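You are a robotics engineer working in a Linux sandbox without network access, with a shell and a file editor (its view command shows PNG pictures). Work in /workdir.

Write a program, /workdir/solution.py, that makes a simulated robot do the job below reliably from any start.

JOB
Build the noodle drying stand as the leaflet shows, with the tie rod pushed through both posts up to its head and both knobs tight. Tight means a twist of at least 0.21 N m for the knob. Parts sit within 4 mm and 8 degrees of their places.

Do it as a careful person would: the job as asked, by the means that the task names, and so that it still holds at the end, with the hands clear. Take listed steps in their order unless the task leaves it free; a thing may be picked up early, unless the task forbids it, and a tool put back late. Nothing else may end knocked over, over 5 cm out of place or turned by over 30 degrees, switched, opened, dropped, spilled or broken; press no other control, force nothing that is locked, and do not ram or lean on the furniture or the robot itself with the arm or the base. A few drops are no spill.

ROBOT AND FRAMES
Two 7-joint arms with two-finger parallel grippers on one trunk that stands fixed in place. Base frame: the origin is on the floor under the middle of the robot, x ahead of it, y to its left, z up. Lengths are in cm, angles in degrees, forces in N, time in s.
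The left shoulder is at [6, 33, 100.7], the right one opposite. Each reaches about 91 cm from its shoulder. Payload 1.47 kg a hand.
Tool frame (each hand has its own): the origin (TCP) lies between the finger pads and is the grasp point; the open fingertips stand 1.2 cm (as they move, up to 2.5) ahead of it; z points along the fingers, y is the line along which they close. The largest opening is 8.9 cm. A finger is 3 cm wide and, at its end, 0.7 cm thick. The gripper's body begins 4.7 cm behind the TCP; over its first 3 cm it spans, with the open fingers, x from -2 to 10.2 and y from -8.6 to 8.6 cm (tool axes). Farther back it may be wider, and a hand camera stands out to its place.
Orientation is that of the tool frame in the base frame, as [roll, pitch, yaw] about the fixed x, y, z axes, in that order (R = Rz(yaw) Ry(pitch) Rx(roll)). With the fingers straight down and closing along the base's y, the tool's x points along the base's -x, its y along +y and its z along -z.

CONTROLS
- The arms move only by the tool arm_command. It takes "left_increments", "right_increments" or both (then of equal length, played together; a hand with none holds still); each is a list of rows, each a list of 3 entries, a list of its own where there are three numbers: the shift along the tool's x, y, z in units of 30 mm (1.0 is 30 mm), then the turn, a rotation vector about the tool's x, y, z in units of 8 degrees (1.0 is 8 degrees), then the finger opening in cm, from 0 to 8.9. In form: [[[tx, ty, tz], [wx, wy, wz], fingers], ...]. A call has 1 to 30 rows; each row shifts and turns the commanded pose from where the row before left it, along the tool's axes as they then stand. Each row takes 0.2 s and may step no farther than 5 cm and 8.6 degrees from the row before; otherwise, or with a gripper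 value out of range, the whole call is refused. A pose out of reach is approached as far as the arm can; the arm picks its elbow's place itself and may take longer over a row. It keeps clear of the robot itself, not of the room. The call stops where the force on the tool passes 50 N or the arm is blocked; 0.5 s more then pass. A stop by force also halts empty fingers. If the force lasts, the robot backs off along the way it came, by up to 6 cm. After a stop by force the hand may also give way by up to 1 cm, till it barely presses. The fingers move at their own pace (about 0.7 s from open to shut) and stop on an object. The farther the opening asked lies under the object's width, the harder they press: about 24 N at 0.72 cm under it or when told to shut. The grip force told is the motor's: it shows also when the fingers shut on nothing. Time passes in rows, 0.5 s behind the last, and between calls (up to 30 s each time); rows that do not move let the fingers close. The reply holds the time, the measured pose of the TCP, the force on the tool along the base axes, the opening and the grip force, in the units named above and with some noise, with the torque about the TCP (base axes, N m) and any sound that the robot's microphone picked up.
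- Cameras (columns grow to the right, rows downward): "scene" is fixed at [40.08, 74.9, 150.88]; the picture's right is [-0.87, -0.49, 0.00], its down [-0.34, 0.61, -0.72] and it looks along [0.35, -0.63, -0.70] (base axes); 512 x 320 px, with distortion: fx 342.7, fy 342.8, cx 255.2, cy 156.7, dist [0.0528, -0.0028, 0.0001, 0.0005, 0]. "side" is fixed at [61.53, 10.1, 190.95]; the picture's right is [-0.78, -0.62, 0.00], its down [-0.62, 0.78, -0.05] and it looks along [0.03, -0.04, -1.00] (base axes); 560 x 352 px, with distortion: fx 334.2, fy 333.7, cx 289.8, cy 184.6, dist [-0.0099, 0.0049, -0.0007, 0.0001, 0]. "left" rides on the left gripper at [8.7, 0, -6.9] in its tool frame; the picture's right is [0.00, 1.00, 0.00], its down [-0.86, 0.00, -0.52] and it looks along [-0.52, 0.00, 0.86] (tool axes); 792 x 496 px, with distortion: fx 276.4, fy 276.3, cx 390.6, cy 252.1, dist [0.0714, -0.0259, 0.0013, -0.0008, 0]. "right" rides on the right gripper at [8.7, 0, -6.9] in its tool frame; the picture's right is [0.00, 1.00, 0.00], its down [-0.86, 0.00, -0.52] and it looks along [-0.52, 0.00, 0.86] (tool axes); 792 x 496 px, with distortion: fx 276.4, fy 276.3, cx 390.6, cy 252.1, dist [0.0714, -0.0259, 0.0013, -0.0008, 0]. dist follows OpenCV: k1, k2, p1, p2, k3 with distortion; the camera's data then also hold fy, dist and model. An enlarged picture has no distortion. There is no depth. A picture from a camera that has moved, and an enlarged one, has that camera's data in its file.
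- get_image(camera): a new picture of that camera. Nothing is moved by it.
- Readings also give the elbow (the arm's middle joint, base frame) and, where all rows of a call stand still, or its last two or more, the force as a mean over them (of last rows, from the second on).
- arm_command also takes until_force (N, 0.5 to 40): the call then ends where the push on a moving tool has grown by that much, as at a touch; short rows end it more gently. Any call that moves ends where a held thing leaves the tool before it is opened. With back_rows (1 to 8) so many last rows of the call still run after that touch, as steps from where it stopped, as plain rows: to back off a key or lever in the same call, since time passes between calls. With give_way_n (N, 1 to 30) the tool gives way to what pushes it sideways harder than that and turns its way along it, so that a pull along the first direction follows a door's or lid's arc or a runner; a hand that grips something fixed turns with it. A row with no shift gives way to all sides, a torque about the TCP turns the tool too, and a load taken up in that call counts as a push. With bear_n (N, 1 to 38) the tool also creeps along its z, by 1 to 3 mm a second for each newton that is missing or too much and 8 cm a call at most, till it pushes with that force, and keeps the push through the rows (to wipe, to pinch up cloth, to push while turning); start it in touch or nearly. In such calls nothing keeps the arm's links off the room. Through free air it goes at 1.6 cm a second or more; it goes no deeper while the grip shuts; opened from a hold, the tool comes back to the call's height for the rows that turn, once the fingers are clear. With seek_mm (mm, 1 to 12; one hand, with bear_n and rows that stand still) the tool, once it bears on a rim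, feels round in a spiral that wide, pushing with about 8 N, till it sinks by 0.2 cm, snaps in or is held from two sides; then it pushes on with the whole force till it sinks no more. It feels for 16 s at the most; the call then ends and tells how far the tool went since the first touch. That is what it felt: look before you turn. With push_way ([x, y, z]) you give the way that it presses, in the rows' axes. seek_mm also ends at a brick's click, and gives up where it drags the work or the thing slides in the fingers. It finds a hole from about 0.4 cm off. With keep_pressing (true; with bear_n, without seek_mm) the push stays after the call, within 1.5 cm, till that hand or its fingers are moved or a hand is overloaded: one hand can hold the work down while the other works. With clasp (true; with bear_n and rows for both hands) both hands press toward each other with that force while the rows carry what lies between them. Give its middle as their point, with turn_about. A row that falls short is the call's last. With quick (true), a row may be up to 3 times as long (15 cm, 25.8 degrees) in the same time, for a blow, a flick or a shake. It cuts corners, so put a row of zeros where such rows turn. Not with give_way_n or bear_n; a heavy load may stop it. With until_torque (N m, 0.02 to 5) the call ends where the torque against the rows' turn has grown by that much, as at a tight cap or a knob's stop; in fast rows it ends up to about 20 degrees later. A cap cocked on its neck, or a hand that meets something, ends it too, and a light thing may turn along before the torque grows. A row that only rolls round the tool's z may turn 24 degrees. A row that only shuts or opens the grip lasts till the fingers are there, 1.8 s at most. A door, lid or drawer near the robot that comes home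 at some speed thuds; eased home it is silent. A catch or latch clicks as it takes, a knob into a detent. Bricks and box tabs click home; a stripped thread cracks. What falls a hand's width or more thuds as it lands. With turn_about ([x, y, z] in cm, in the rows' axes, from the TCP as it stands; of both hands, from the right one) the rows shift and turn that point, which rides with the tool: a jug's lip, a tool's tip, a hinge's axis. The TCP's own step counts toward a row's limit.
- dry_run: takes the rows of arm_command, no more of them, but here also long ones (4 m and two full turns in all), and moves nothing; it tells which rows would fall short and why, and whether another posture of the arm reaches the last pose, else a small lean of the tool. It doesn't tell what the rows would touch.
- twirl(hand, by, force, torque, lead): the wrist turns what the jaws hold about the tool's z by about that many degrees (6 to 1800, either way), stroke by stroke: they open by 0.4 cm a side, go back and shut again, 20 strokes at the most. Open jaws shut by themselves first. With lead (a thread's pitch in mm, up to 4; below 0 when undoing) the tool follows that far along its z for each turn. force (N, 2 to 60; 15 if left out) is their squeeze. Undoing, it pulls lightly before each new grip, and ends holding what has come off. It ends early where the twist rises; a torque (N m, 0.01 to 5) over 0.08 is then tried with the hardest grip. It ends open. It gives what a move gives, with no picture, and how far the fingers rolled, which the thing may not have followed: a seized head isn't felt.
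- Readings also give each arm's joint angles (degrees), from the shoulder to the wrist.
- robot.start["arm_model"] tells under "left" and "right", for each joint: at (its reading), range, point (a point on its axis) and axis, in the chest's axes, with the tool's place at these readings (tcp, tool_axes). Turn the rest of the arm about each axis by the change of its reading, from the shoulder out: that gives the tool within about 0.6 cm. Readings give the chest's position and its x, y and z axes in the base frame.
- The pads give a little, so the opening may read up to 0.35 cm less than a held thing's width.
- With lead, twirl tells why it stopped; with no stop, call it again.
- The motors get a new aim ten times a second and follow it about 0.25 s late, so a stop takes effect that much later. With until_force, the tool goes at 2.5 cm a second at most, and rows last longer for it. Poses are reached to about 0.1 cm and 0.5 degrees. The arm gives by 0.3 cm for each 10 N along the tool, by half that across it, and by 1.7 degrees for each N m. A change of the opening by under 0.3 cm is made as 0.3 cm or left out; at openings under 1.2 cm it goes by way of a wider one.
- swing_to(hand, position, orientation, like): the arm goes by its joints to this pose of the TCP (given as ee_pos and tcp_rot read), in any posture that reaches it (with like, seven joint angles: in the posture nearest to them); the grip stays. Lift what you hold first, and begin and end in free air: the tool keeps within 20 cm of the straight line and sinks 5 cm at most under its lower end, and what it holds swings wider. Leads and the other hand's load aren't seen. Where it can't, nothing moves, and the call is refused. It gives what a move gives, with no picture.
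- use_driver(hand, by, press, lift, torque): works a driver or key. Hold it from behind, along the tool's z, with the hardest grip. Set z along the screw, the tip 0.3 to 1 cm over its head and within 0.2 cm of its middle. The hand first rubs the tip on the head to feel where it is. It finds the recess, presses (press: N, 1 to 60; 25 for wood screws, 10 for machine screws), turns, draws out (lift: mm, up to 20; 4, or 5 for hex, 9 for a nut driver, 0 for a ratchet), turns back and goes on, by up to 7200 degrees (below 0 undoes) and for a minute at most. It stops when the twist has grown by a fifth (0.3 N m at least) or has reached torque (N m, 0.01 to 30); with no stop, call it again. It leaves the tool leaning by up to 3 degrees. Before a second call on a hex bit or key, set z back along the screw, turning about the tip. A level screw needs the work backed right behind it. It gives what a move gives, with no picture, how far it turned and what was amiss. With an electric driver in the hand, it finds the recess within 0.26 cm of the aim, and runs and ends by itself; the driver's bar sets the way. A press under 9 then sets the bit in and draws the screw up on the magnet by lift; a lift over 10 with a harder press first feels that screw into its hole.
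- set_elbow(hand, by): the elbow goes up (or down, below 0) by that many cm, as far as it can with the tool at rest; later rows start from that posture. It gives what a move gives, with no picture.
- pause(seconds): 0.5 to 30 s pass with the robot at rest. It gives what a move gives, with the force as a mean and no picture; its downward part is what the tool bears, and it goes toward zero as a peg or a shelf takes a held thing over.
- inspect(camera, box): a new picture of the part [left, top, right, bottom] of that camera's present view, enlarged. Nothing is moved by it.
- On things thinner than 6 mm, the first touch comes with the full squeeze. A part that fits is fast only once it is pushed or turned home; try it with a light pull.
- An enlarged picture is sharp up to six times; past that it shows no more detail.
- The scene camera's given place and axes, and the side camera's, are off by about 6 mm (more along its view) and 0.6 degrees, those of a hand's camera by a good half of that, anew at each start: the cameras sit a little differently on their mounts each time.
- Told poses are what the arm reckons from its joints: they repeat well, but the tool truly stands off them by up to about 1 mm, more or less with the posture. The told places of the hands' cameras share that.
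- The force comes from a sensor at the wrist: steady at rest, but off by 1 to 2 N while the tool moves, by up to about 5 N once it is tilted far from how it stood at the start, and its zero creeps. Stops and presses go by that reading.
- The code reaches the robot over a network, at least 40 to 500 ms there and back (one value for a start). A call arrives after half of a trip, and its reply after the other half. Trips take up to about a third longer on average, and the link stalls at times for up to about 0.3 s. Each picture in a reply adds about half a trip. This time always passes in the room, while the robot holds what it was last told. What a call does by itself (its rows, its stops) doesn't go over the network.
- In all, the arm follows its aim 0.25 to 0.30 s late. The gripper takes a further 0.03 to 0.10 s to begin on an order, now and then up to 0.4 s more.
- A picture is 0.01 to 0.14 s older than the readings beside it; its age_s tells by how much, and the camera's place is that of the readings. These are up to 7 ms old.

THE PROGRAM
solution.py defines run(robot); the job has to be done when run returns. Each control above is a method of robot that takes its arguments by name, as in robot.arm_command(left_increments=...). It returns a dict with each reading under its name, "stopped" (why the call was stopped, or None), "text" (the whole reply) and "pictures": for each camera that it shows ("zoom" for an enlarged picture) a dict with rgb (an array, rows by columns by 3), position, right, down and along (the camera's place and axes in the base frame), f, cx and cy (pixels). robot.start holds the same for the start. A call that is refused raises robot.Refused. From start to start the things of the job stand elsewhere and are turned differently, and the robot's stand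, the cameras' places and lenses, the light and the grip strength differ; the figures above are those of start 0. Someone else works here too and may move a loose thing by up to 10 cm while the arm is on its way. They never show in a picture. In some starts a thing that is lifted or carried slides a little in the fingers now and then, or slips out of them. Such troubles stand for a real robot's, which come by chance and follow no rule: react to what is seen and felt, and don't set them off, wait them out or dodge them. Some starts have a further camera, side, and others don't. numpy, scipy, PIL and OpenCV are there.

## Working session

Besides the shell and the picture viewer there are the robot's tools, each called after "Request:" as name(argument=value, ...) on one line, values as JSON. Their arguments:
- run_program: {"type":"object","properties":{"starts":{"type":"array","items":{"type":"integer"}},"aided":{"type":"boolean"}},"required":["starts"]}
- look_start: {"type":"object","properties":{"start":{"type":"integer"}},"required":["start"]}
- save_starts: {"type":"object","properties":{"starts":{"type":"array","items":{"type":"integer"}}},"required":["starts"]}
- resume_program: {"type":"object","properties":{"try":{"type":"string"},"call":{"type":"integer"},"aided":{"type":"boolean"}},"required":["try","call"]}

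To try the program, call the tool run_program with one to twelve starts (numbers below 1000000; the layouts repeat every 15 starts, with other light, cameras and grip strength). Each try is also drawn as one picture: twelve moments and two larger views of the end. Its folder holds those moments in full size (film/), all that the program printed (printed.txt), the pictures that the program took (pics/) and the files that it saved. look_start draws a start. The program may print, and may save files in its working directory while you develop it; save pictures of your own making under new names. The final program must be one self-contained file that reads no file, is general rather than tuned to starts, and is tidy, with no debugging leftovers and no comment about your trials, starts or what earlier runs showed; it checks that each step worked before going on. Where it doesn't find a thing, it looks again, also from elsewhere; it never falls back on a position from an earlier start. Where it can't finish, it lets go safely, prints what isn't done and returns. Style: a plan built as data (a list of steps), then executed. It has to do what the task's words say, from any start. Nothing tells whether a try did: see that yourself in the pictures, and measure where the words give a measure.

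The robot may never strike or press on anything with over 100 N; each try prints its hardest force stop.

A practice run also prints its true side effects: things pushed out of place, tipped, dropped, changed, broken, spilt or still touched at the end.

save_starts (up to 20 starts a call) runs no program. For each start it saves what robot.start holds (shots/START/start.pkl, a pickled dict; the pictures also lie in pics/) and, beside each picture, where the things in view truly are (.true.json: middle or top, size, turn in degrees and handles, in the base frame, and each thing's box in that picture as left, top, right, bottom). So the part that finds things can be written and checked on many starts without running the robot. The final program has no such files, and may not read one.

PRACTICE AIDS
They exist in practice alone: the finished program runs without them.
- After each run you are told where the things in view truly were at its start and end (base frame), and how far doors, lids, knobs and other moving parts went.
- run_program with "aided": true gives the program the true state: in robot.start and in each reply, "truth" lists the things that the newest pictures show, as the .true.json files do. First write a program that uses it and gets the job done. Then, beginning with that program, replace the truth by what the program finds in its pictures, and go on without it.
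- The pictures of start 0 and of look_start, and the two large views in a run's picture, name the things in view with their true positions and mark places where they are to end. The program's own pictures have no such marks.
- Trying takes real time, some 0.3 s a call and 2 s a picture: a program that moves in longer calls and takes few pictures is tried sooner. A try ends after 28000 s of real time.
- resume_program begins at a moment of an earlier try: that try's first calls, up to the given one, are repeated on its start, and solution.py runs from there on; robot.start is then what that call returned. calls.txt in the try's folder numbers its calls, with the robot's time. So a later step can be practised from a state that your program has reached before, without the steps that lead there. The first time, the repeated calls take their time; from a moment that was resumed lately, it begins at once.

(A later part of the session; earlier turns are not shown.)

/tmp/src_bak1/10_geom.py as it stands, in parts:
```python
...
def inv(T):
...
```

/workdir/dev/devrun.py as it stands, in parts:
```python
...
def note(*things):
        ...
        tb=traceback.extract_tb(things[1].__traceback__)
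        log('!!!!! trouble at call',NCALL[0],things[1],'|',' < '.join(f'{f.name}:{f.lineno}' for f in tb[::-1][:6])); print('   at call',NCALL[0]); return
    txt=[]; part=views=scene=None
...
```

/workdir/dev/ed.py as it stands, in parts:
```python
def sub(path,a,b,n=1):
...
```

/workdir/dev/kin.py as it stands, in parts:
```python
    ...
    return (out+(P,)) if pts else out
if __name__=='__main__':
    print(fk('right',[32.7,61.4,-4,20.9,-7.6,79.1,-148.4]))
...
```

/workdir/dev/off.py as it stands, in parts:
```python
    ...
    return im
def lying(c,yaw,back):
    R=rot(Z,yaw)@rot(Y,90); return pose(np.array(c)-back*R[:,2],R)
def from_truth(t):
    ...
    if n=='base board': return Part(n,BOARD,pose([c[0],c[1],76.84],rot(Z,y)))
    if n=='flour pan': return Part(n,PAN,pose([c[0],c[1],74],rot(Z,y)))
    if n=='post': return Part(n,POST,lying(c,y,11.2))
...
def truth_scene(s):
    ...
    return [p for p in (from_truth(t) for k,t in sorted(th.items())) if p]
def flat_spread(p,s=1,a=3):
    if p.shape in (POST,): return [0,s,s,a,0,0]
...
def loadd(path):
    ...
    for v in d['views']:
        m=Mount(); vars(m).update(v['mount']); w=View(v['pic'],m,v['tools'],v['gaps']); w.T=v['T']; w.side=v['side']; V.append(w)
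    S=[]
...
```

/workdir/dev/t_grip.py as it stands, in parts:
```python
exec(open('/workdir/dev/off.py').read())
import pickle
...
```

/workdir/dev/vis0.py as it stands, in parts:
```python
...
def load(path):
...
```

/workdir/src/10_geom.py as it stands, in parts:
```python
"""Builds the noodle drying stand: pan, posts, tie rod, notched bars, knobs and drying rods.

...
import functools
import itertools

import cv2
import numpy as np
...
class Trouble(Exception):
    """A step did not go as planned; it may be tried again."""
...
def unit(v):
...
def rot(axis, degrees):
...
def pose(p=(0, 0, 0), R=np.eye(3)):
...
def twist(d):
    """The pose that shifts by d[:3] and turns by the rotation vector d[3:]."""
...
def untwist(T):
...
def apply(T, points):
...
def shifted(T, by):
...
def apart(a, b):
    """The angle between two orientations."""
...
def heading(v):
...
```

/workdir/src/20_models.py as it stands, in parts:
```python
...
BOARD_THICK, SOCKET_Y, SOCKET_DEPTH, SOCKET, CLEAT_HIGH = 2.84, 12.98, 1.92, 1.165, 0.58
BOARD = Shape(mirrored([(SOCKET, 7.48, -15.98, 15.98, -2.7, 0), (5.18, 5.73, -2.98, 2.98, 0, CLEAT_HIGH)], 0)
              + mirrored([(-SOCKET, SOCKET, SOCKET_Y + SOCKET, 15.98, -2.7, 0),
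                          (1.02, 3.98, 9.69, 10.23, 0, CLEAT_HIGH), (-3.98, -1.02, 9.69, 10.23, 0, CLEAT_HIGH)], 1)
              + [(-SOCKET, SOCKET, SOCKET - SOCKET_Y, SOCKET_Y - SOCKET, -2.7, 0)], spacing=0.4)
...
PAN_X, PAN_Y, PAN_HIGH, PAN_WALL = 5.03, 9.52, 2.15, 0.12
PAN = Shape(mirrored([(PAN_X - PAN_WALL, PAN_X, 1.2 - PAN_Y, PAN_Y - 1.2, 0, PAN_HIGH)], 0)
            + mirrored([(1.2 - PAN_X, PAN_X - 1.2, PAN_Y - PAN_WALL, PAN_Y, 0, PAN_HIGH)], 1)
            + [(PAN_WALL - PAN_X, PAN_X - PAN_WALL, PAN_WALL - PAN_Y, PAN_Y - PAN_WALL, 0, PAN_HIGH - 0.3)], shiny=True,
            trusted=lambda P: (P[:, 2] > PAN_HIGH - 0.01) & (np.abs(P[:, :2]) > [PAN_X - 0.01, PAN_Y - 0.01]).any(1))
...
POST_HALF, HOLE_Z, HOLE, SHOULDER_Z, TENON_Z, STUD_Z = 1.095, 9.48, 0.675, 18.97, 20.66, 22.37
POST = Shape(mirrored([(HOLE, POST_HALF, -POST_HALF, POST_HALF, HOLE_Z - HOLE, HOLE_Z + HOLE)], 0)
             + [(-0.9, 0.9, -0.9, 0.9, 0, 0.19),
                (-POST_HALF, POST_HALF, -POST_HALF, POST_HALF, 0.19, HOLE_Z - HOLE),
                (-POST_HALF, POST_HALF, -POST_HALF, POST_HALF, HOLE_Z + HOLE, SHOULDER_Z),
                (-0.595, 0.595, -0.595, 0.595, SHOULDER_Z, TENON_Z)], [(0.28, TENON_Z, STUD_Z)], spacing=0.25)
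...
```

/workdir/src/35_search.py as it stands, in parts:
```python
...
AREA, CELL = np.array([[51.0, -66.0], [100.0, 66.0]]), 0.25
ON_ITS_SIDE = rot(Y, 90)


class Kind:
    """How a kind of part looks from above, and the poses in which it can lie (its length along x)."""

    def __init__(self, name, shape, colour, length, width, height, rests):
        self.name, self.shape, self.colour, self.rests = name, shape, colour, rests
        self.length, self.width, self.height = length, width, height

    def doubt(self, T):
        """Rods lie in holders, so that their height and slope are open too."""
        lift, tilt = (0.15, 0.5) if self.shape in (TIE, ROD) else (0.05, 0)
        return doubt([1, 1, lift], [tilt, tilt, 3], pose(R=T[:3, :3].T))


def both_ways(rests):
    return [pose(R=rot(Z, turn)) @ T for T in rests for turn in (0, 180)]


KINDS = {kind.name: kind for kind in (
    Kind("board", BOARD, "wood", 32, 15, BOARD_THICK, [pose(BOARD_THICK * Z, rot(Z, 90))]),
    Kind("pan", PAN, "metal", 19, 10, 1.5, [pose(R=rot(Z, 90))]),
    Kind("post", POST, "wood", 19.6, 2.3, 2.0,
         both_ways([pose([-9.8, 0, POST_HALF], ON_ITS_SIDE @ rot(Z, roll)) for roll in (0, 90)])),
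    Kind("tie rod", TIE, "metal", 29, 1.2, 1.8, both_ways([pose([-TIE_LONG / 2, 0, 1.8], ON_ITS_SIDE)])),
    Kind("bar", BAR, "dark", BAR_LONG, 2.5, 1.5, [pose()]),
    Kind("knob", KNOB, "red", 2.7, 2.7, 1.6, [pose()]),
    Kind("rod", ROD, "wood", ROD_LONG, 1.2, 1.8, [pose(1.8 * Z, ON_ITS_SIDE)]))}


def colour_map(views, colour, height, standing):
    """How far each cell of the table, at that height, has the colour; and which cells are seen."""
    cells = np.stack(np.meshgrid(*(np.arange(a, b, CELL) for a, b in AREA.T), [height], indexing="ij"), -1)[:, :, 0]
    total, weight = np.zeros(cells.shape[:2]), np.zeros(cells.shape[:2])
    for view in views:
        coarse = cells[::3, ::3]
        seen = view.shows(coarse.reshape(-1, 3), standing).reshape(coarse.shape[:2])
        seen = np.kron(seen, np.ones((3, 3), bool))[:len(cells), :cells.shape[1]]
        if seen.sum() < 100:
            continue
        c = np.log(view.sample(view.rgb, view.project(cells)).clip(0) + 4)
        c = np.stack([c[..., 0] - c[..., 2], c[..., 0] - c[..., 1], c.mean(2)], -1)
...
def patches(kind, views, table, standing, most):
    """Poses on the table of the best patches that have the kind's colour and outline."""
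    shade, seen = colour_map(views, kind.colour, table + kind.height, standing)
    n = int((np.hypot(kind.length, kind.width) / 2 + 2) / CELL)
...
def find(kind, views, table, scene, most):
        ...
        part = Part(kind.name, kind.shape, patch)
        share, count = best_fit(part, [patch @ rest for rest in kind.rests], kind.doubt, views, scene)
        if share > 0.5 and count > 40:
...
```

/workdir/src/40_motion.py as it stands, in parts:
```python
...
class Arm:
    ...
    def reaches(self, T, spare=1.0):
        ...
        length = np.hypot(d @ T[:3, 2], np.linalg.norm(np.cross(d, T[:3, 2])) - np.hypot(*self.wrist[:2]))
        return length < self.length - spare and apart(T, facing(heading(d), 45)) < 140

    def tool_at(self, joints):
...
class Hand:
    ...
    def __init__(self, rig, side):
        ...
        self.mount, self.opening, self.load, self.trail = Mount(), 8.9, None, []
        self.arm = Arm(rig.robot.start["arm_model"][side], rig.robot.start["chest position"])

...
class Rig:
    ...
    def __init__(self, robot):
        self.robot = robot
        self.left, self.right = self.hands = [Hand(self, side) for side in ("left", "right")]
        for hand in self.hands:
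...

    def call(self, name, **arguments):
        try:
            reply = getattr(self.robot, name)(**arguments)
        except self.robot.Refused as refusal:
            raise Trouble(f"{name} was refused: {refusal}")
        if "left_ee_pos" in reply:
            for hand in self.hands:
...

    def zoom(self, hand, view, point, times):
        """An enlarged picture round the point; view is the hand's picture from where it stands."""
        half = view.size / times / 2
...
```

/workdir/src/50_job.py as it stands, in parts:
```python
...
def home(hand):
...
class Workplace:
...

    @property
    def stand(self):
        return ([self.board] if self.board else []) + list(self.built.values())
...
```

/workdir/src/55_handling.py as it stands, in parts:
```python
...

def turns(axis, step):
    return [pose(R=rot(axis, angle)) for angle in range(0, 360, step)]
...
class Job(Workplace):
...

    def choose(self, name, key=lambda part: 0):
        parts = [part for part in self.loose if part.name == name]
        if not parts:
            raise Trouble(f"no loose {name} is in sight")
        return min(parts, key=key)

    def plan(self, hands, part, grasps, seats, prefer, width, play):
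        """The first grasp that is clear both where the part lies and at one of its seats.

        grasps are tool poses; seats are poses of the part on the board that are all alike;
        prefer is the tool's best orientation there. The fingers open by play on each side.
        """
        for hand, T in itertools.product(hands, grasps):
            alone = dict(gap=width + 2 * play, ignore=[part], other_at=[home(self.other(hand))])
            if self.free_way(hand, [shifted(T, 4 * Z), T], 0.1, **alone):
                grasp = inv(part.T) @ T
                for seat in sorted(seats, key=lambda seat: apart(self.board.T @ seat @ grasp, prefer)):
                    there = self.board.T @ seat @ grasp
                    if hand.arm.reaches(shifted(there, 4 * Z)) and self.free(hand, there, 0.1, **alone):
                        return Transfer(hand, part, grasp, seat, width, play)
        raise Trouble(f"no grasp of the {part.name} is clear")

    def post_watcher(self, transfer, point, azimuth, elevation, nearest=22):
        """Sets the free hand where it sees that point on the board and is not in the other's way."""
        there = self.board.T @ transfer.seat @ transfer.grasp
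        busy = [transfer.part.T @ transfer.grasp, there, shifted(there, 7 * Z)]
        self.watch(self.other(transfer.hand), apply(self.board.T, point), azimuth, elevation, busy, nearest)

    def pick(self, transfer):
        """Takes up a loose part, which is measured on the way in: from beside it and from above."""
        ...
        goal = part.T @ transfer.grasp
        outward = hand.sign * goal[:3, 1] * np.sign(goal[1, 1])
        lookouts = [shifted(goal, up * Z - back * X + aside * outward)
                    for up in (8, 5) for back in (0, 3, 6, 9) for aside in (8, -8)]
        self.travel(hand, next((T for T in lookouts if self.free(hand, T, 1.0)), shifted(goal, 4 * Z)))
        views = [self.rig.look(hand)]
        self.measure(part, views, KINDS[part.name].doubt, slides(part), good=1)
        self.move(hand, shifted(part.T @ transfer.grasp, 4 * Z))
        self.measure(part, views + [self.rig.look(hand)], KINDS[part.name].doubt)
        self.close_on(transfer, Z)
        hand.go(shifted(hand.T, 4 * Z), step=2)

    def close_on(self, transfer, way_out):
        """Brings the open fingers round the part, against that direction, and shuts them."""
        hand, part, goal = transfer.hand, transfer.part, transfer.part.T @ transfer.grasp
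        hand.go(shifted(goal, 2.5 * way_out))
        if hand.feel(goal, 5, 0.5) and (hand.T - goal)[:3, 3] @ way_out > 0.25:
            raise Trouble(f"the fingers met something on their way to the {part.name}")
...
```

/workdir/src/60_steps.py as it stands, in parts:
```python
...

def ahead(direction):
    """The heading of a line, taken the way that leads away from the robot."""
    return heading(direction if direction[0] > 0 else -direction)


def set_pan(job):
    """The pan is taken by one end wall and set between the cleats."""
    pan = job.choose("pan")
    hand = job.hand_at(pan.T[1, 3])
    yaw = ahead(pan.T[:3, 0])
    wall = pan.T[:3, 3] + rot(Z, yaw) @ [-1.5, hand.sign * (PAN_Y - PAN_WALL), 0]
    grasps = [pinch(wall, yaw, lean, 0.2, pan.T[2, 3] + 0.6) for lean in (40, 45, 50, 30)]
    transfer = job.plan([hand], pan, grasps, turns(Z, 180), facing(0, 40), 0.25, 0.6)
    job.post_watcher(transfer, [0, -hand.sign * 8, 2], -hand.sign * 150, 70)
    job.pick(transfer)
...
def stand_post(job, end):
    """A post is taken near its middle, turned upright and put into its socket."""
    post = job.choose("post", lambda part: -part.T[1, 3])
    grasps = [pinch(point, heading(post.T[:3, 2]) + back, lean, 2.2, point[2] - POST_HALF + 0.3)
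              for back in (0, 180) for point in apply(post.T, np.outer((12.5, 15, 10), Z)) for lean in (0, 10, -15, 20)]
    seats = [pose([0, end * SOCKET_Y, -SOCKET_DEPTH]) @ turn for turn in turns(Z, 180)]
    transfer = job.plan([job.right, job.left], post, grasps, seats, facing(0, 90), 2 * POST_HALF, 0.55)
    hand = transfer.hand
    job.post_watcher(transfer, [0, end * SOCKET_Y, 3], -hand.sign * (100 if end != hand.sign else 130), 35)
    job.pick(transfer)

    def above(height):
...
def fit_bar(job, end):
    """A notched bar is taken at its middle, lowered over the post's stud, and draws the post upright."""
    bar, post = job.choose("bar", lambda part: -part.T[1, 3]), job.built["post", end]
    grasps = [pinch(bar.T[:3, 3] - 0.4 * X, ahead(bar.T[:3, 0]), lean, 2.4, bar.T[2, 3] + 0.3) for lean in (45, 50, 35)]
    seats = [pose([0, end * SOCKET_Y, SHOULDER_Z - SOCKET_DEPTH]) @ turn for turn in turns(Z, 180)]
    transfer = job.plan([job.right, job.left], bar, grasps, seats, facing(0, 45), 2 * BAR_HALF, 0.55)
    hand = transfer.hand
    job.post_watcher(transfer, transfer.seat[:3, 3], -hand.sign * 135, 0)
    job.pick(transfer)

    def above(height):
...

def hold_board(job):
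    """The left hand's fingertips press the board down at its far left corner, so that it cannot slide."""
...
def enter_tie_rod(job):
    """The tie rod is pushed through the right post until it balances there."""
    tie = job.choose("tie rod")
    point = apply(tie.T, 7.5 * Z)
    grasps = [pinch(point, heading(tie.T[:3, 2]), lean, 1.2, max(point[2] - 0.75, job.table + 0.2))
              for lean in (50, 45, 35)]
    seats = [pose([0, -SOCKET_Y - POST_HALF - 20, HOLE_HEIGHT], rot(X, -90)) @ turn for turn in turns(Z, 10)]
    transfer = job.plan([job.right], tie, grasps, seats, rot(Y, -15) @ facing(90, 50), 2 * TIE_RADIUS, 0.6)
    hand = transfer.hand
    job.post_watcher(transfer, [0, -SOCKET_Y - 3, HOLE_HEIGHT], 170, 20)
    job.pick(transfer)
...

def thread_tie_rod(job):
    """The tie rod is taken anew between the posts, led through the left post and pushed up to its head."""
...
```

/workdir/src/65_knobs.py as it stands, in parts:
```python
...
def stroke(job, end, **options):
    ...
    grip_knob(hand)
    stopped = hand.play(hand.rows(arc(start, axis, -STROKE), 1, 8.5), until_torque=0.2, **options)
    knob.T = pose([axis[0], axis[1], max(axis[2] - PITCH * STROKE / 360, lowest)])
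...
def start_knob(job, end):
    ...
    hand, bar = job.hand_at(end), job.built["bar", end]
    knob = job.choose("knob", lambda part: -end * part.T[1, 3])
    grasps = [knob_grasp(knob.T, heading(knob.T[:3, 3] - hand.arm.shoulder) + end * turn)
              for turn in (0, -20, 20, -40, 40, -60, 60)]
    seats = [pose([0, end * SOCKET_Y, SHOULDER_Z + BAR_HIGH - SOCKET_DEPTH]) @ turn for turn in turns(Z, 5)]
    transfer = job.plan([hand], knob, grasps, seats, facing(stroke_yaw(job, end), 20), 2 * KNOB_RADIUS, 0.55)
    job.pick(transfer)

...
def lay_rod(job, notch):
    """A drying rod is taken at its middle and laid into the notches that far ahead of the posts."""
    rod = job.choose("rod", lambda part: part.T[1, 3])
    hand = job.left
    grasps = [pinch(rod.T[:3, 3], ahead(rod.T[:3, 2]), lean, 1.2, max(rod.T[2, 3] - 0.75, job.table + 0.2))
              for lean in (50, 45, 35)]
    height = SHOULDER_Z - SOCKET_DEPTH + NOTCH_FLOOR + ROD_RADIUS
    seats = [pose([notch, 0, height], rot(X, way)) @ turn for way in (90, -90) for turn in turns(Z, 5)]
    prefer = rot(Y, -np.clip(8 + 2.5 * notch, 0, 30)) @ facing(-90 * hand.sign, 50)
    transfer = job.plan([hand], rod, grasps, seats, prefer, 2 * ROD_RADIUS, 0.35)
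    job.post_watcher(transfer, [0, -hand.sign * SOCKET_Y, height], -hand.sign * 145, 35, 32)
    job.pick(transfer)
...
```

```bash
cd /workdir && sed -i "s/w.T=v\['T'\]; w.side=v\['side'\]/w.T=v['T']; w.pic=v['pic']; w.side=v['side']/" dev/off.py && python3 - <<'EOF'
exec(open('dev/off.py').read())
for run,fs in (('032_start4',['060','104','114','124']),('032_start5',None),('032_start2',None)):
    files=[f'runs/{run}/dbg_{n}_bar.pkl' for n in fs] if fs else [f for f in sorted(glob.glob(f'runs/{run}/dbg_*_rod.pkl')) if len(pickle.load(open(f,'rb'))['views'])==4][:2]
    for f in files:
        V,S,p,t=loadd(f)
        s=int(run.split('start')[1]); tb=[q for q in truth_scene(s) if q.name=='base board'][0]
        print(f, S[0].T[:3,3], tb.T[:3,3])
        S[0].T[:3,3]=tb.T[:3,3]+[0,0.03,0.02]
        for v in V:
            v.T=np.eye(4)
            sh,c=fit([(v,S[0])],{v:doubt(0.01,0.5)},S,(6,4,2.5,2))
            print('  ',v.side,v.told[:3,3],'age',v.pic.get('age_s'),'%.2f'%sh,c,untwist(v.T)[3:])
EOF
```

```text
runs/032_start4/dbg_060_bar.pkl [70.686  1.486 76.85 ] [70.7   1.3  76.84]
   left [ 67.44  32.8  118.  ] age 0.127 0.86 363 [-0.363  0.053  0.013]
   left [ 67.41   7.8  118.05] age 0.118 0.92 328 [ 0.013  0.196 -0.004]
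   right [ 67.26 -32.99 118.25] age 0.143 0.87 363 [ 0.317 -0.213 -0.026]
   right [ 67.37  -8.02 118.29] age 0.133 0.90 322 [-0.034 -0.085  0.045]
runs/032_start4/dbg_104_bar.pkl [70.74   1.429 76.922] [70.7   1.3  76.84]
   left [ 67.31  32.87 118.13] age 0.141 0.90 347 [-0.318  0.022  0.013]
   left [ 67.38   7.96 118.24] age 0.128 0.91 306 [-0.059  0.101  0.031]
   right [ 67.34 -32.96 118.27] age 0.113 0.87 349 [ 0.171 -0.241  0.006]
   right [ 67.29  -7.9  118.32] age 0.127 0.91 300 [-0.029 -0.069 -0.029]
runs/032_start4/dbg_114_bar.pkl [70.737  1.415 76.906] [70.7   1.3  76.84]
   left [ 67.31  32.96 118.19] age 0.114 0.89 343 [-0.315  0.057  0.036]
   left [ 67.29   7.87 118.12] age 0.135 0.91 306 [-0.059  0.095 -0.004]
   right [ 67.31 -33.03 118.27] age 0.139 0.83 332 [ 0.258 -0.219  0.031]
   right [ 67.36  -8.09 118.25] age 0.139 0.91 302 [-0.039 -0.115  0.01 ]
runs/032_start4/dbg_124_bar.pkl [70.757  1.41  76.906] [70.7   1.3  76.84]
   left [ 67.47  32.83 118.2 ] age 0.12 0.92 361 [-0.344  0.018  0.047]
   left [ 67.36   7.91 118.12] age 0.13 0.92 311 [-0.081  0.088  0.037]
   right [ 67.33 -32.96 118.27] age 0.125 0.87 349 [ 0.257 -0.248  0.009]
   right [ 67.28  -7.93 118.25] age 0.119 0.91 302 [ 0.021 -0.133 -0.047]
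runs/032_start5/dbg_075_rod.pkl [70.595  2.623 76.86 ] [70.6   2.5  76.84]
   left [ 67.42  32.81 118.14] age 0.113 0.92 391 [-0.048  0.046 -0.001]
   left [ 67.43   7.83 118.06] age 0.099 0.92 336 [0.007 0.11  0.002]
   right [ 67.42 -32.98 118.22] age 0.11 0.87 362 [-0.12   0.07   0.003]
   right [ 67.33  -7.99 118.26] age 0.089 0.85 303 [-0.072  0.04   0.024]
runs/032_start5/dbg_494_rod.pkl [70.637  2.622 76.896] [70.6   2.5  76.84]
   left [ 67.2   32.9  118.16] age 0.095 0.94 289 [0.049 0.058 0.007]
   left [ 67.42   7.97 118.16] age 0.101 0.94 286 [-0.055  0.107 -0.001]
   right [ 67.44 -32.86 118.27] age 0.102 0.89 278 [-0.078  0.085  0.021]
   right [ 67.32  -8.04 118.3 ] age 0.105 0.89 230 [-0.091  0.084  0.041]
runs/032_start2/dbg_098_rod.pkl [70.856 -0.986 76.873] [70.9  -1.1  76.84]
   left [ 67.4   32.87 118.13] age 0.038 0.92 364 [ 0.    -0.008 -0.023]
   left [ 67.4    8.   118.15] age 0.052 0.90 304 [0.056 0.088 0.006]
   right [ 67.35 -32.92 118.29] age 0.032 0.87 353 [0.019 0.056 0.013]
   right [ 67.37  -7.95 118.34] age 0.031 0.90 311 [-0.012  0.105  0.023]
runs/032_start2/dbg_599_rod.pkl [70.862 -0.981 76.884] [70.9  -1.1  76.84]
   left [ 67.45  32.79 118.12] age 0.041 0.97 261 [-0.009  0.002 -0.062]
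   left [ 67.35   7.94 118.23] age 0.055 0.93 241 [ 0.045  0.084 -0.004]
   right [ 67.35 -32.98 118.27] age 0.035 0.90 228 [ 0.004  0.104 -0.011]
   right [ 67.33  -7.99 118.23] age 0.027 0.89 239 [-0.017  0.067  0.032]
```

```bash
cd /workdir && cp -r src /tmp/src_bak2 && python3 - <<'EOF'
import sys,pickle; sys.path.insert(0,'/workdir/dev')
from ed import sub
st=pickle.load(open('/workdir/shots/1/start.pkl','rb')); print(st['arm_model']['left']['range'], list(st))
sub('src/10_geom.py','import itertools\n','import itertools\nimport time\n')
# settle before pictures
sub('src/40_motion.py','''        self.robot = robot
        self.left,''','''        self.robot, self.moved = robot, False
        self.left,''')
sub('src/40_motion.py','''    def call(self, name, **arguments):
        try:
''','''    def call(self, name, **arguments):
        if self.moved and name == "get_image":
            time.sleep(0.6)     # a picture is older than its readings, so the arms have to be at rest
        self.moved = name != "get_image"
        try:
''')
sub('src/40_motion.py','''        return length < self.length - spare and apart(T, facing(heading(d), 45)) < 140
''','''        return length < self.length - spare and (apart(T, facing(heading(d), 45)) < 140 or T[2, 2] < -0.9)
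''')
s=open('/workdir/src/40_motion.py').read()
s=s[:s.index('\n    def zoom(')]
open('/workdir/src/40_motion.py','w').write(s)

s=open('/workdir/src/35_search.py').read()
a=s.index('class Kind:'); b=s.index('def colour_map')
s=s[:a]+'''class Kind:
    """A kind of part: its colour, and the box (length, width, height) that it about fills.

    spine is that box's pose in the part's frame. rolls and flips are the turns about the box's length and about
    its height after which the part looks different. lift is how high it lies over the table, in its holder.
    """

    def __init__(self, name, shape, colour, size, spine, rolls=(0,), flips=(0,), lift=0.0):
        self.name, self.shape, self.colour, self.spine = name, shape, colour, spine
        self.length, self.width, self.height = size
        self.rolls, self.flips, self.lift = rolls, flips, lift

    def breadth(self, roll):
        return self.height if roll % 180 == 90 else self.width

    def rests(self):
        """The poses in which the part can lie on a table at the origin, along x; the plain one first."""
        return [pose((self.lift + self.breadth(roll + 90) / 2) * Z, rot(Z, flip) @ rot(X, roll)) @ inv(self.spine)
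                for roll in self.rolls for flip in self.flips]

    def doubt(self, T):
        """Rods lie in holders, so that their height and slope are open too."""
        lift, tilt = (0.15, 0.5) if self.lift else (0.05, 0)
        return doubt([1, 1, lift], [tilt, tilt, 3], pose(R=T[:3, :3].T))


ALONG_Y, ALONG_Z = rot(Z, -90), rot(Y, -90)
KINDS = {kind.name: kind for kind in (
    Kind("board", BOARD, "wood", (32, 15, BOARD_THICK), pose(-BOARD_THICK / 2 * Z, ALONG_Y)),
    Kind("pan", PAN, "metal", (2 * PAN_Y, 2 * PAN_X, PAN_HIGH), pose(PAN_HIGH / 2 * Z, ALONG_Y)),
    Kind("post", POST, "wood", (19.6, 2 * POST_HALF, 2 * POST_HALF), pose(9.8 * Z, ALONG_Z), (0, 90), (0, 180)),
    Kind("tie rod", TIE, "metal", (TIE_LONG, 2 * TIE_RADIUS, 2 * TIE_RADIUS), pose(TIE_LONG / 2 * Z, ALONG_Z),
         flips=(0, 180), lift=1.2),
    Kind("bar", BAR, "dark", (BAR_LONG, 2 * BAR_HALF, BAR_HIGH), pose(BAR_HIGH / 2 * Z), (0, 90, 180, 270)),
    Kind("knob", KNOB, "red", (2 * KNOB_RADIUS, 2 * KNOB_RADIUS, KNOB_HIGH), pose(KNOB_HIGH / 2 * Z)),
    Kind("rod", ROD, "wood", (ROD_LONG, 2 * ROD_RADIUS, 2 * ROD_RADIUS), pose(R=ALONG_Z), lift=1.2))}


'''+s[b:]
s=s.replace("ON_ITS_SIDE = rot(Y, 90)\n","").replace("table + kind.height, standing","table + kind.lift + 0.8 * kind.height, standing").replace("in kind.rests]","in kind.rests()]")
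open('/workdir/src/35_search.py','w').write(s)

s=open('/workdir/src/55_handling.py').read()
a=s.index('def turns('); b=s.index('def turns(')
s=s[:a]+'''def astride(part, stations, leans, rolls=(0,)):
    """Grasps of a long part from above, as tool poses with the part's width between the fingers.

    stations are distances from the part's middle. The fingers lean along the part, and roll about a round one.
    """
    kind = KINDS[part.name]
    spine = part.T @ kind.spine
    if len(kind.rolls) == 1:
        spine = spine @ pose(R=rot(X, heading([spine[2, 2], -spine[2, 1]])))
    else:
        rolls = [roll for roll in range(0, 360, 90) if (spine[:3, :3] @ rot(X, roll))[2, 2] > 0.5]
    for station, roll, lean, way, depth in itertools.product(stations, rolls, leans, (0, 180), (0.72, 0.4)):
        width = kind.breadth(roll)
        yield spine @ pose(station * X, rot(X, roll)) @ pinch([0, 0], way, lean, width, -depth), width


def way_out(T):
    """The direction nearest to straight up in which open fingers can leave a part."""
    return unit(Z - T[2, 1] * T[:3, 1] - 0.01 * T[:3, 2])


'''+s[b:]
a=s.index('    def choose('); b=s.index('    def post_watcher')
s=s[:a]+'''    def choose(self, name, key=lambda part: 0):
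        parts = [part for part in self.loose if part.name == name]
        if not parts:
            raise Trouble(f"no loose {name} is in sight")
        return sorted(parts, key=key)

    def transfers(self, hands, parts, grasps, seats, prefer, play):
        """The ways of handling one of the parts that are clear both where it lies and at one of the seats.

        grasps(part) gives tool poses and widths; seats are poses on the board that are all alike; prefer(hand) is
        the tool's best orientation there. The fingers open by play on each side, or by less where room is scarce.
        """
        for play, part, hand in itertools.product((play, 0.2), parts, hands):
            for T, width in grasps(part):
                alone = dict(gap=width + 2 * play, ignore=[part], other_at=[home(self.other(hand))])
                if not self.free_way(hand, [shifted(T, 4 * way_out(T)), T], 0.1, **alone):
                    continue
                grasp = inv(part.T) @ T
                for seat in sorted(seats, key=lambda seat: apart(self.board.T @ seat @ grasp, prefer(hand)))[:6]:
                    there = self.board.T @ seat @ grasp
                    if hand.arm.reaches(shifted(there, 4 * Z)) and self.free(hand, there, 0.1, **alone):
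                        yield Transfer(hand, part, grasp, seat, width, play)

    def plan(self, hands, parts, *wishes):
        for transfer in self.transfers(hands, parts, *wishes):
            return transfer
        raise Trouble(f"no grasp of the {parts[0].name} is clear")

'''+s[b:]
s=s.replace('''        outward = hand.sign * goal[:3, 1] * np.sign(goal[1, 1])
''','''        outward, out = hand.sign * goal[:3, 1] * np.sign(goal[1, 1]), way_out(goal)
''').replace("shifted(goal, 4 * Z)))\n        views","shifted(goal, 4 * out)))\n        views").replace("shifted(part.T @ transfer.grasp, 4 * Z))","shifted(part.T @ transfer.grasp, 4 * out))").replace("self.close_on(transfer, Z)","self.close_on(transfer, out)")
s=s.replace("def close_on(self, transfer, way_out):","def close_on(self, transfer, out):").replace("2.5 * way_out)","2.5 * out)").replace("@ way_out > 0.25","@ out > 0.25")
open('/workdir/src/55_handling.py','w').write(s)

sub('src/60_steps.py','''def ahead(direction):
    """The heading of a line, taken the way that leads away from the robot."""
    return heading(direction if direction[0] > 0 else -direction)


def set_pan(job):
    """The pan is taken by one end wall and set between the cleats."""
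    pan = job.choose("pan")
    hand = job.hand_at(pan.T[1, 3])
    yaw = ahead(pan.T[:3, 0])
    wall = pan.T[:3, 3] + rot(Z, yaw) @ [-1.5, hand.sign * (PAN_Y - PAN_WALL), 0]
    grasps = [pinch(wall, yaw, lean, 0.2, pan.T[2, 3] + 0.6) for lean in (40, 45, 50, 30)]
    transfer = job.plan([hand], pan, grasps, turns(Z, 180), facing(0, 40), 0.25, 0.6)
''','''def wall_grasps(pan):
    """Grasps of the pan by an end wall, the outer one first."""
    grasps = [pan.T @ turn @ pinch([-1.5, end * (PAN_Y - PAN_WALL)], 0, lean, 0.2, 0.6)
              for lean in (40, 45, 50, 30) for turn in turns(Z, 180) for end in ENDS]
    return [(T, 0.25) for T in sorted(grasps, key=lambda T: (T[1, 3] - pan.T[1, 3]) * pan.T[1, 3] < 0)]


def set_pan(job):
    """The pan is taken by one end wall and set between the cleats."""
    pan, = job.choose("pan")
    transfer = job.plan(job.hands_from(pan.T[1, 3]), [pan], wall_grasps, turns(Z, 180), lambda hand: facing(0, 40), 0.6)
    hand = transfer.hand
''')
sub('src/60_steps.py','''    post = job.choose("post", lambda part: -part.T[1, 3])
    grasps = [pinch(point, heading(post.T[:3, 2]) + back, lean, 2.2, point[2] - POST_HALF + 0.3)
              for back in (0, 180) for point in apply(post.T, np.outer((12.5, 15, 10), Z)) for lean in (0, 10, -15, 20)]
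    seats = [pose([0, end * SOCKET_Y, -SOCKET_DEPTH]) @ turn for turn in turns(Z, 180)]
    transfer = job.plan([job.right, job.left], post, grasps, seats, facing(0, 90), 2 * POST_HALF, 0.55)
    hand = transfer.hand
''','''    seats = [pose([0, end * SOCKET_Y, -SOCKET_DEPTH]) @ turn for turn in turns(Z, 180)]
    transfer = job.plan(job.hands_from(-1), job.choose("post", lambda part: -part.T[1, 3]),
                        lambda post: astride(post, (2.7, 5.2, 0.2, 7), (0, 10, -15, 20)),
                        seats, lambda hand: facing(0, 90), 0.55)
    hand, post = transfer.hand, transfer.part
''')
sub('src/60_steps.py','''    bar, post = job.choose("bar", lambda part: -part.T[1, 3]), job.built["post", end]
    grasps = [pinch(bar.T[:3, 3] - 0.4 * X, ahead(bar.T[:3, 0]), lean, 2.4, bar.T[2, 3] + 0.3) for lean in (45, 50, 35)]
    seats = [pose([0, end * SOCKET_Y, SHOULDER_Z - SOCKET_DEPTH]) @ turn for turn in turns(Z, 180)]
    transfer = job.plan([job.right, job.left], bar, grasps, seats, facing(0, 45), 2 * BAR_HALF, 0.55)
    hand = transfer.hand
''','''    seats = [pose([0, end * SOCKET_Y, SHOULDER_Z - SOCKET_DEPTH]) @ turn for turn in turns(Z, 180)]
    transfer = job.plan(job.hands_from(-1), job.choose("bar", lambda part: -part.T[1, 3]),
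                        lambda bar: astride(bar, (0, -2.5, 2.5), (45, 50, 35, 20)),
                        seats, lambda hand: facing(0, 45), 0.55)
    hand, bar, post = transfer.hand, transfer.part, job.built["post", end]
''')
sub('src/60_steps.py','''    tie = job.choose("tie rod")
    point = apply(tie.T, 7.5 * Z)
    grasps = [pinch(point, heading(tie.T[:3, 2]), lean, 1.2, max(point[2] - 0.75, job.table + 0.2))
              for lean in (50, 45, 35)]
    seats = [pose([0, -SOCKET_Y - POST_HALF - 20, HOLE_HEIGHT], rot(X, -90)) @ turn for turn in turns(Z, 10)]
    transfer = job.plan([job.right], tie, grasps, seats, rot(Y, -15) @ facing(90, 50), 2 * TIE_RADIUS, 0.6)
    hand = transfer.hand
''','''    def grasps(tie):
        """By the end with the head, the fingers leaning toward the tip."""
        return [(T, width) for T, width in astride(tie, [7.5 - TIE_LONG / 2], (50, 45, 35), (0, 20, -20))
                if T[:3, 2] @ tie.T[:3, 2] > 0]

    seats = [pose([0, -SOCKET_Y - POST_HALF - 20, HOLE_HEIGHT], rot(X, -90)) @ turn for turn in turns(Z, 10)]
    transfer = job.plan([job.right], job.choose("tie rod"), grasps, seats,
                        lambda hand: rot(Y, -15) @ facing(90, 50), 0.6)
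    hand, tie = transfer.hand, transfer.part
''')
sub('src/50_job.py','''    @property
    def stand(self):''','''    def hands_from(self, end):
        return [self.hand_at(end), self.hand_at(-end)]

    @property
    def stand(self):''')
sub('src/65_knobs.py','''    knob = job.choose("knob", lambda part: -end * part.T[1, 3])
    grasps = [knob_grasp(knob.T, heading(knob.T[:3, 3] - hand.arm.shoulder) + end * turn)
              for turn in (0, -20, 20, -40, 40, -60, 60)]
    seats = [pose([0, end * SOCKET_Y, SHOULDER_Z + BAR_HIGH - SOCKET_DEPTH]) @ turn for turn in turns(Z, 5)]
    transfer = job.plan([hand], knob, grasps, seats, facing(stroke_yaw(job, end), 20), 2 * KNOB_RADIUS, 0.55)
''','''
    def grasps(knob):
        yaw = heading(apply(inv(knob.T), hand.arm.shoulder) * -1)
        return [(knob.T @ knob_grasp(np.eye(4), yaw + end * turn), 2 * KNOB_RADIUS)
                for turn in (0, -20, 20, -40, 40, -60, 60, -90, 90)]

    seats = [pose([0, end * SOCKET_Y, SHOULDER_Z + BAR_HIGH - SOCKET_DEPTH]) @ turn for turn in turns(Z, 5)]
    transfer = job.plan([hand], job.choose("knob", lambda part: -end * part.T[1, 3]), grasps, seats,
                        lambda hand: facing(stroke_yaw(job, end), 20), 0.55)
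    knob = transfer.part
''')
sub('src/65_knobs.py','''    rod = job.choose("rod", lambda part: part.T[1, 3])
    hand = job.left
    grasps = [pinch(rod.T[:3, 3], ahead(rod.T[:3, 2]), lean, 1.2, max(rod.T[2, 3] - 0.75, job.table + 0.2))
              for lean in (50, 45, 35)]
''','')
sub('src/65_knobs.py','''    prefer = rot(Y, -np.clip(8 + 2.5 * notch, 0, 30)) @ facing(-90 * hand.sign, 50)
    transfer = job.plan([hand], rod, grasps, seats, prefer, 2 * ROD_RADIUS, 0.35)
''','''    transfer = job.plan(job.hands_from(1), job.choose("rod", lambda part: part.T[1, 3]),
                        lambda rod: astride(rod, (0, -2, 2), (50, 45, 35, 20), (0, 20, -20)), seats,
                        lambda hand: rot(Y, -np.clip(8 + 2.5 * notch, 0, 30)) @ facing(-90 * hand.sign, 50), 0.35)
    hand, rod = transfer.hand, transfer.part
''')
EOF
cat > dev/twin.py <<'EOF'
"""Kinematic dry run: planning only, with true poses plus noise."""
import sys,glob,pickle,json,os
for f in sorted(glob.glob('/workdir/src/*.py')): exec(compile(open(f).read(),f,'exec'))
np.set_printoptions(precision=1, suppress=True, linewidth=170)
src=open('/workdir/dev/off.py').read(); exec(src[src.index('def lying'):src.index('def flat_spread')])
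OUT=[]
def note(*t):
    if t and isinstance(t[0],str) and t[0]=='step': OUT.append('== '+t[2])
    if t and isinstance(t[0],str) and t[0]=='trouble':
        import traceback
        OUT.append('!! '+str(t[1])+' '+' < '.join(f'{f.name}:{f.lineno}' for f in traceback.extract_tb(t[1].__traceback__)[::-1][:5]))
class Robot:
    class Refused(Exception): pass
    def __init__(s,n): s.start=pickle.load(open(f'/workdir/shots/{n%15}/start.pkl','rb'))
def _play(self,rows,**o):
    T=self.command
    for shift,spin,_ in rows: T=T@twist(np.r_[np.multiply(shift,3),np.multiply(spin,8)]); self.trail.append(T)
    self.T=self.command=T
    self.gap=self.opening if self.opening>0 else getattr(self,'next_width',0)
    if 'until_torque' in o: return 'stop'
def _swing(self,goal,nxt):
    q,ok=self.arm.posture(goal,nxt)
    if not ok: OUT.append(f'   uneasy {self.side} {nxt[:3,3]} {q}')
    self.T=self.command=goal
Hand.play=_play; Hand.swing=_swing; Rig.look=lambda s,h:None
_co=Job.close_on
def _close(self,t,out):
    t.hand.next_width=t.width; _co(self,t,out); t.hand.next_width=2*KNOB_RADIUS
    T=t.hand.T; OUT.append(f'   pick {t.hand.side} {t.part.name} at {T[:3,3]} z{T[:3,2]} y{T[:3,1]} play {(t.opening-t.width)/2:.2f}')
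Job.close_on=_close
_lg=Job.let_go
def _let(self,t,key):
    T=t.hand.T; q,ok=t.hand.arm.posture(T,T); OUT.append(f'   drop {t.hand.side} at {T[:3,3]} z{T[:3,2]} x{T[:3,0]} {"" if ok else "UNEASY"}'); _lg(self,t,key)
Job.let_go=_let
_feel=Hand.feel
def _f(self,goal,force,step=0.25):
    who=sys._getframe(1).f_code.co_name
    if who=='lower': goal=shifted(goal,0.5*Z)
    if who=='thread_tie_rod': goal=shifted(goal,-2*Y)
    _feel(self,goal,force,step); return who=='hold_board'
Hand.feel=_f
Workplace.measure=lambda *a,**k:None
Workplace.follow_stand=lambda *a,**k:None
Workplace.take_stock=lambda *a,**k:None
def wring(job,end): return 1
def knob_height(job,end,views):
    job.built['knob',end].T=job.built['bar',end].T@pose(BAR_HIGH*Z); return 0
NAMES={'base board':'board','flour pan':'pan','notched bar':'bar','drying rod':'rod'}
def make(n,seed):
    rng=np.random.default_rng(seed); job=Job(Robot(n)); S=truth_scene(n)
    for p in S:
        p.name=NAMES.get(p.name,p.name); p.T=shifted(p.T,rng.normal(0,0.06,3)*[1,1,0.5]); p.home=p.T
    job.board=[p for p in S if p.name=='board'][0]; job.loose=[p for p in S if p.name!='board']; job.done.add('survey')
    for h in job.rig.hands: h.T=h.command=home(h)
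    return job
def play(job,verbose=False,tag=''):
    import io
    OUT.clear(); t=time.time()
    with contextlib.redirect_stdout(io.StringIO()): carry_out(job)
    bad=[]
    for i,l in enumerate(OUT):
        if l.startswith('=='): step=l
        if l.startswith('!!') or 'uneasy' in l.lower() or 'play 0.20' in l: bad.append(step+' '+l)
    print(tag,'done' if 'clear' in job.done else 'FAILED','%.0fs'%(time.time()-t))
    print('\n'.join(OUT) if verbose else '\n'.join(dict.fromkeys(bad)),flush=True)
if __name__=='__main__':
    for n in eval(sys.argv[1]): play(make(n,n),len(sys.argv)>2,n)
EOF
python3 dev/twin.py "[5]" v
```

```text
[[-175.0, 175.0], [-116.0, 118.0], [-175.0, 175.0], [-3.0, 181.0], [-175.0, 175.0], [-95.0, 178.0], [-175.0, 175.0]] ['stopped', 'text', 't', 'left_ee_pos', 'left_tcp_rot', 'left_ft_force', 'left_wrist_torque', 'left_finger_gap', 'left_gripper_force', 'left_joint angles', 'left_elbow', 'right_ee_pos', 'right_tcp_rot', 'right_ft_force', 'right_wrist_torque', 'right_finger_gap', 'right_gripper_force', 'right_joint angles', 'right_elbow', 'chest position', 'chest axes', 'pictures', 'arm_model']
5 done 43s
== flour pan
   pick right pan at [ 86.9 -16.8  77.4] z[ 0.6  0.  -0.8] y[ 0. -1.  0.] play 0.60
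   drop right at [69.1 -7.1 80.3] z[ 0.6  0.  -0.8] x[0.8 0.  0.6] 
== left post
   pick right post at [ 69.9 -17.4  76.9] z[ 0.  0. -1.] y[ 0. -1.  0.] play 0.55
   drop right at [68.1 15.3 87.4] z[1.  0.1 0. ] x[0. 0. 1.] 
== right post
   pick right post at [ 74.4 -24.7  76.9] z[ 0.  0. -1.] y[-0.1 -1.  -0. ] play 0.55
   drop right at [ 69.5 -10.6  87.4] z[ 1.   0.1 -0. ] x[0. 0. 1.] 
== tie rod through the right post
   pick right tie rod at [ 65.1 -46.6  77.8] z[ 0.8  0.1 -0.6] y[ 0.1 -1.  -0. ] play 0.60
   drop right at [ 71.1 -15.5  86.4] z[ 0.1  0.8 -0.6] x[-0.2  0.6  0.8] 
== tie rod up to its head
   pick right tie rod at [69.4 -0.2 85.2] z[ 0.8  0.3 -0.5] y[0.5 0.  0.8] play 0.80
   drop right at [68.7 10.3 85.2] z[ 0.8  0.3 -0.5] x[-0.2  1.   0.1] 
== left bar
   pick right bar at [ 64.8 -32.1  77.1] z[ 0.7 -0.  -0.7] y[-0. -1.  0.] play 0.55
   drop right at [69.2 15.3 97. ] z[ 0.7  0.  -0.7] x[0.7 0.  0.7] 
== right bar
   pick right bar at [ 75.5 -38.9  77.1] z[ 0.7  0.  -0.7] y[ 0.1 -1.  -0. ] play 0.55
   drop right at [ 70.5 -10.6  97. ] z[ 0.7  0.  -0.7] x[0.7 0.  0.7] 
== left knob on its stud
   pick left knob at [56.1 10.4 77.2] z[ 0.3 -0.1 -0.9] y[-0.4 -0.9  0. ] play 0.55
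== left knob tight
== right knob on its stud
   pick right knob at [55.4  0.5 77.2] z[ 0.3  0.2 -0.9] y[ 0.6 -0.8  0. ] play 0.55
== right knob tight
== posts upright
== drying rod at -3.6 cm
   pick left rod at [77.6 25.8 77.9] z[ 0.3  0.1 -0.9] y[ 0.3 -1.   0. ] play 0.35
   drop left at [67.   1.7 97.6] z[ 0.  -0.3 -0.9] x[ 0.  -0.9  0.3] 
== drying rod at +9.6 cm
   pick left rod at [74.9 29.5 77.8] z[ 0.7  0.2 -0.6] y[ 0.3 -1.  -0. ] play 0.35
   drop left at [79.1  3.8 97.2] z[ 0.4 -0.7 -0.6] x[-0.3 -0.7  0.7] 
== drying rod at -6.6 cm
   pick left rod at [73.8 33.6 77.8] z[ 0.7  0.2 -0.6] y[ 0.3 -1.  -0. ] play 0.35
   drop left at [63.9  3.  97.5] z[ 0.  -0.8 -0.6] x[ 0.  -0.6  0.8] 
== drying rod at +6.6 cm
   pick left rod at [72.8 37.7 77.8] z[ 0.7  0.2 -0.6] y[ 0.3 -1.  -0. ] play 0.35
   drop left at [76.2  3.7 97.3] z[ 0.3 -0.8 -0.6] x[-0.3 -0.7  0.7] 
== drying rod at -9.6 cm
   pick left rod at [71.6 41.6 77.9] z[ 0.7  0.2 -0.6] y[ 0.3 -1.  -0. ] play 0.35
   drop left at [60.9  2.9 97.5] z[ 0.  -0.8 -0.6] x[ 0.  -0.6  0.8] 
== drying rod at +3.6 cm
   pick left rod at [70.5 45.7 77.8] z[ 0.7  0.2 -0.6] y[ 0.3 -1.  -0. ] play 0.35
   drop left at [73.7  3.5 97.5] z[ 0.2 -0.8 -0.6] x[-0.1 -0.6  0.8] 
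== hands clear
```

```bash
cd /workdir && export OMP_NUM_THREADS=1 OPENBLAS_NUM_THREADS=1 && (python3 dev/twin.py "range(0,15,2)" > /tmp/t0.txt 2>&1 & python3 dev/twin.py "range(1,15,2)" > /tmp/t1.txt 2>&1; wait); cat /tmp/t0.txt /tmp/t1.txt | grep -v '^$' | cut -c1-200
```

```text
0 FAILED 23s
== right knob on its stud !! no grasp of the knob is clear plan:91 < start_knob:91 < carry_out:43
2 done 48s
== right post    drop right at [ 69.8 -14.2  87.4] z[ 1.   0.1 -0. ] x[ 0. -0.  1.] UNEASY
4 done 44s
== right post    pick right post at [ 67.4 -17.6  76.9] z[ 0.  0. -1.] y[ 0. -1.  0.] play 0.20
6 done 44s
8 done 44s
10 FAILED 16s
== tie rod up to its head !! the left hand has no clear way to [ 76.2  12.4 108. ] move:89 < travel:104 < withdraw:113 < thread_tie_rod:182 < carry_out:43
== tie rod up to its head !! the left hand has no clear way to [76.2 12.4 81.5] move:89 < travel:107 < hold_board:103 < thread_tie_rod:153 < carry_out:43
12 done 45s
14 FAILED 15s
== tie rod up to its head !! the left hand has no clear way to [ 75.9  16.3 108. ] move:89 < travel:104 < withdraw:113 < thread_tie_rod:182 < carry_out:43
== tie rod up to its head !! the left hand has no clear way to [75.9 16.3 81.5] move:89 < travel:107 < hold_board:103 < thread_tie_rod:153 < carry_out:43
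1 done 45s
== right post    drop right at [ 69.6 -13.9  87.4] z[ 1.  0. -0.] x[0. 0. 1.] UNEASY
3 done 49s
5 done 39s
7 done 47s
== right post    drop right at [ 69.8 -10.8  87.4] z[ 1.   0.1 -0. ] x[0. 0. 1.] UNEASY
9 FAILED 17s
== tie rod up to its head !! the left hand has no clear way to [ 74.6  15.  108. ] move:89 < travel:104 < withdraw:113 < thread_tie_rod:182 < carry_out:43
== tie rod up to its head !! the left hand has no clear way to [76.6 14.5 81.5] move:89 < travel:107 < hold_board:103 < thread_tie_rod:153 < carry_out:43
11 FAILED 17s
== tie rod up to its head !! the left hand has no clear way to [ 74.8  16.2 108. ] move:89 < travel:104 < withdraw:113 < thread_tie_rod:182 < carry_out:43
== tie rod up to its head !! the left hand has no clear way to [74.8 16.2 81.6] move:89 < travel:107 < hold_board:103 < thread_tie_rod:153 < carry_out:43
13 FAILED 23s
== right knob on its stud !! no grasp of the knob is clear plan:91 < start_knob:91 < carry_out:43
```

```bash
cd /workdir && python3 - <<'EOF'
import sys; sys.argv=['x']
src=open('dev/twin.py').read().replace("if __name__=='__main__':","if 0:"); exec(src)
for n in (0,13):
    job=make(n,n); play(job,False,n)
    k=job.choose('knob')[0]; hand=job.right; print(k.T[:3,3], job.board.T[:3,3])
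    for lean in (20,35,50):
        row=[]
        for turn in (-90,-60,-40,-20,0,20,40,60,90):
            yaw=heading(k.T[:3,3]-hand.arm.shoulder)+turn
            T=pinch(k.T[:3,3]-1.4*rot(Z,yaw)@X,yaw,lean,2.96,k.T[2,3]+0.4)
            hit=[p.name for p in job.stand+job.loose if p is not k and any(touch(s,shifted(T,h*Z),p.shape,p.T,0.1) for s in (gripper(4.1),CAMERA) for h in (0,2,4))]
            row.append((turn,hand.arm.reaches(T),hit))
        print(lean,row)
EOF
```

```text
0 FAILED 21s
== right knob on its stud !! no grasp of the knob is clear plan:91 < start_knob:91 < carry_out:43
[58.9 15.1 74. ] [70.9  2.5 76.9]
20 [(-90, np.False_, ['bar']), (-60, np.True_, ['bar']), (-40, np.True_, ['bar']), (-20, np.True_, ['bar']), (0, np.True_, ['bar']), (20, np.True_, ['bar']), (40, np.True_, ['bar']), (60, np.True_, ['bar']), (90, np.False_, ['board', 'bar'])]
35 [(-90, np.False_, ['bar']), (-60, np.True_, ['bar']), (-40, np.True_, ['bar']), (-20, np.True_, ['bar']), (0, np.True_, ['bar']), (20, np.True_, ['bar']), (40, np.True_, ['bar']), (60, np.True_, ['board', 'bar']), (90, np.False_, ['board', 'tie rod', 'bar'])]
50 [(-90, np.False_, ['bar']), (-60, np.True_, []), (-40, np.True_, []), (-20, np.True_, []), (0, np.True_, ['bar']), (20, np.True_, ['bar']), (40, np.True_, ['bar', 'bar']), (60, np.True_, ['board', 'pan', 'bar', 'bar']), (90, np.False_, ['board', 'pan', 'tie rod', 'bar'])]
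13 FAILED 22s
== right knob on its stud !! no grasp of the knob is clear plan:91 < start_knob:91 < carry_out:43
[ 57.2 -10.1  74. ] [69.3  2.2 76.9]
20 [(-90, np.True_, ['bar']), (-60, np.True_, ['bar']), (-40, np.True_, ['bar']), (-20, np.True_, ['bar']), (0, np.True_, ['bar']), (20, np.True_, ['bar']), (40, np.True_, ['bar']), (60, np.True_, ['bar']), (90, np.True_, ['bar'])]
35 [(-90, np.True_, ['bar']), (-60, np.True_, ['bar']), (-40, np.True_, ['bar']), (-20, np.True_, ['bar']), (0, np.True_, ['bar']), (20, np.True_, ['bar']), (40, np.True_, ['bar']), (60, np.True_, ['bar']), (90, np.True_, ['bar'])]
50 [(-90, np.True_, []), (-60, np.True_, []), (-40, np.True_, []), (-20, np.True_, []), (0, np.True_, []), (20, np.True_, []), (40, np.True_, ['bar']), (60, np.True_, ['bar']), (90, np.True_, ['board', 'bar'])]
```

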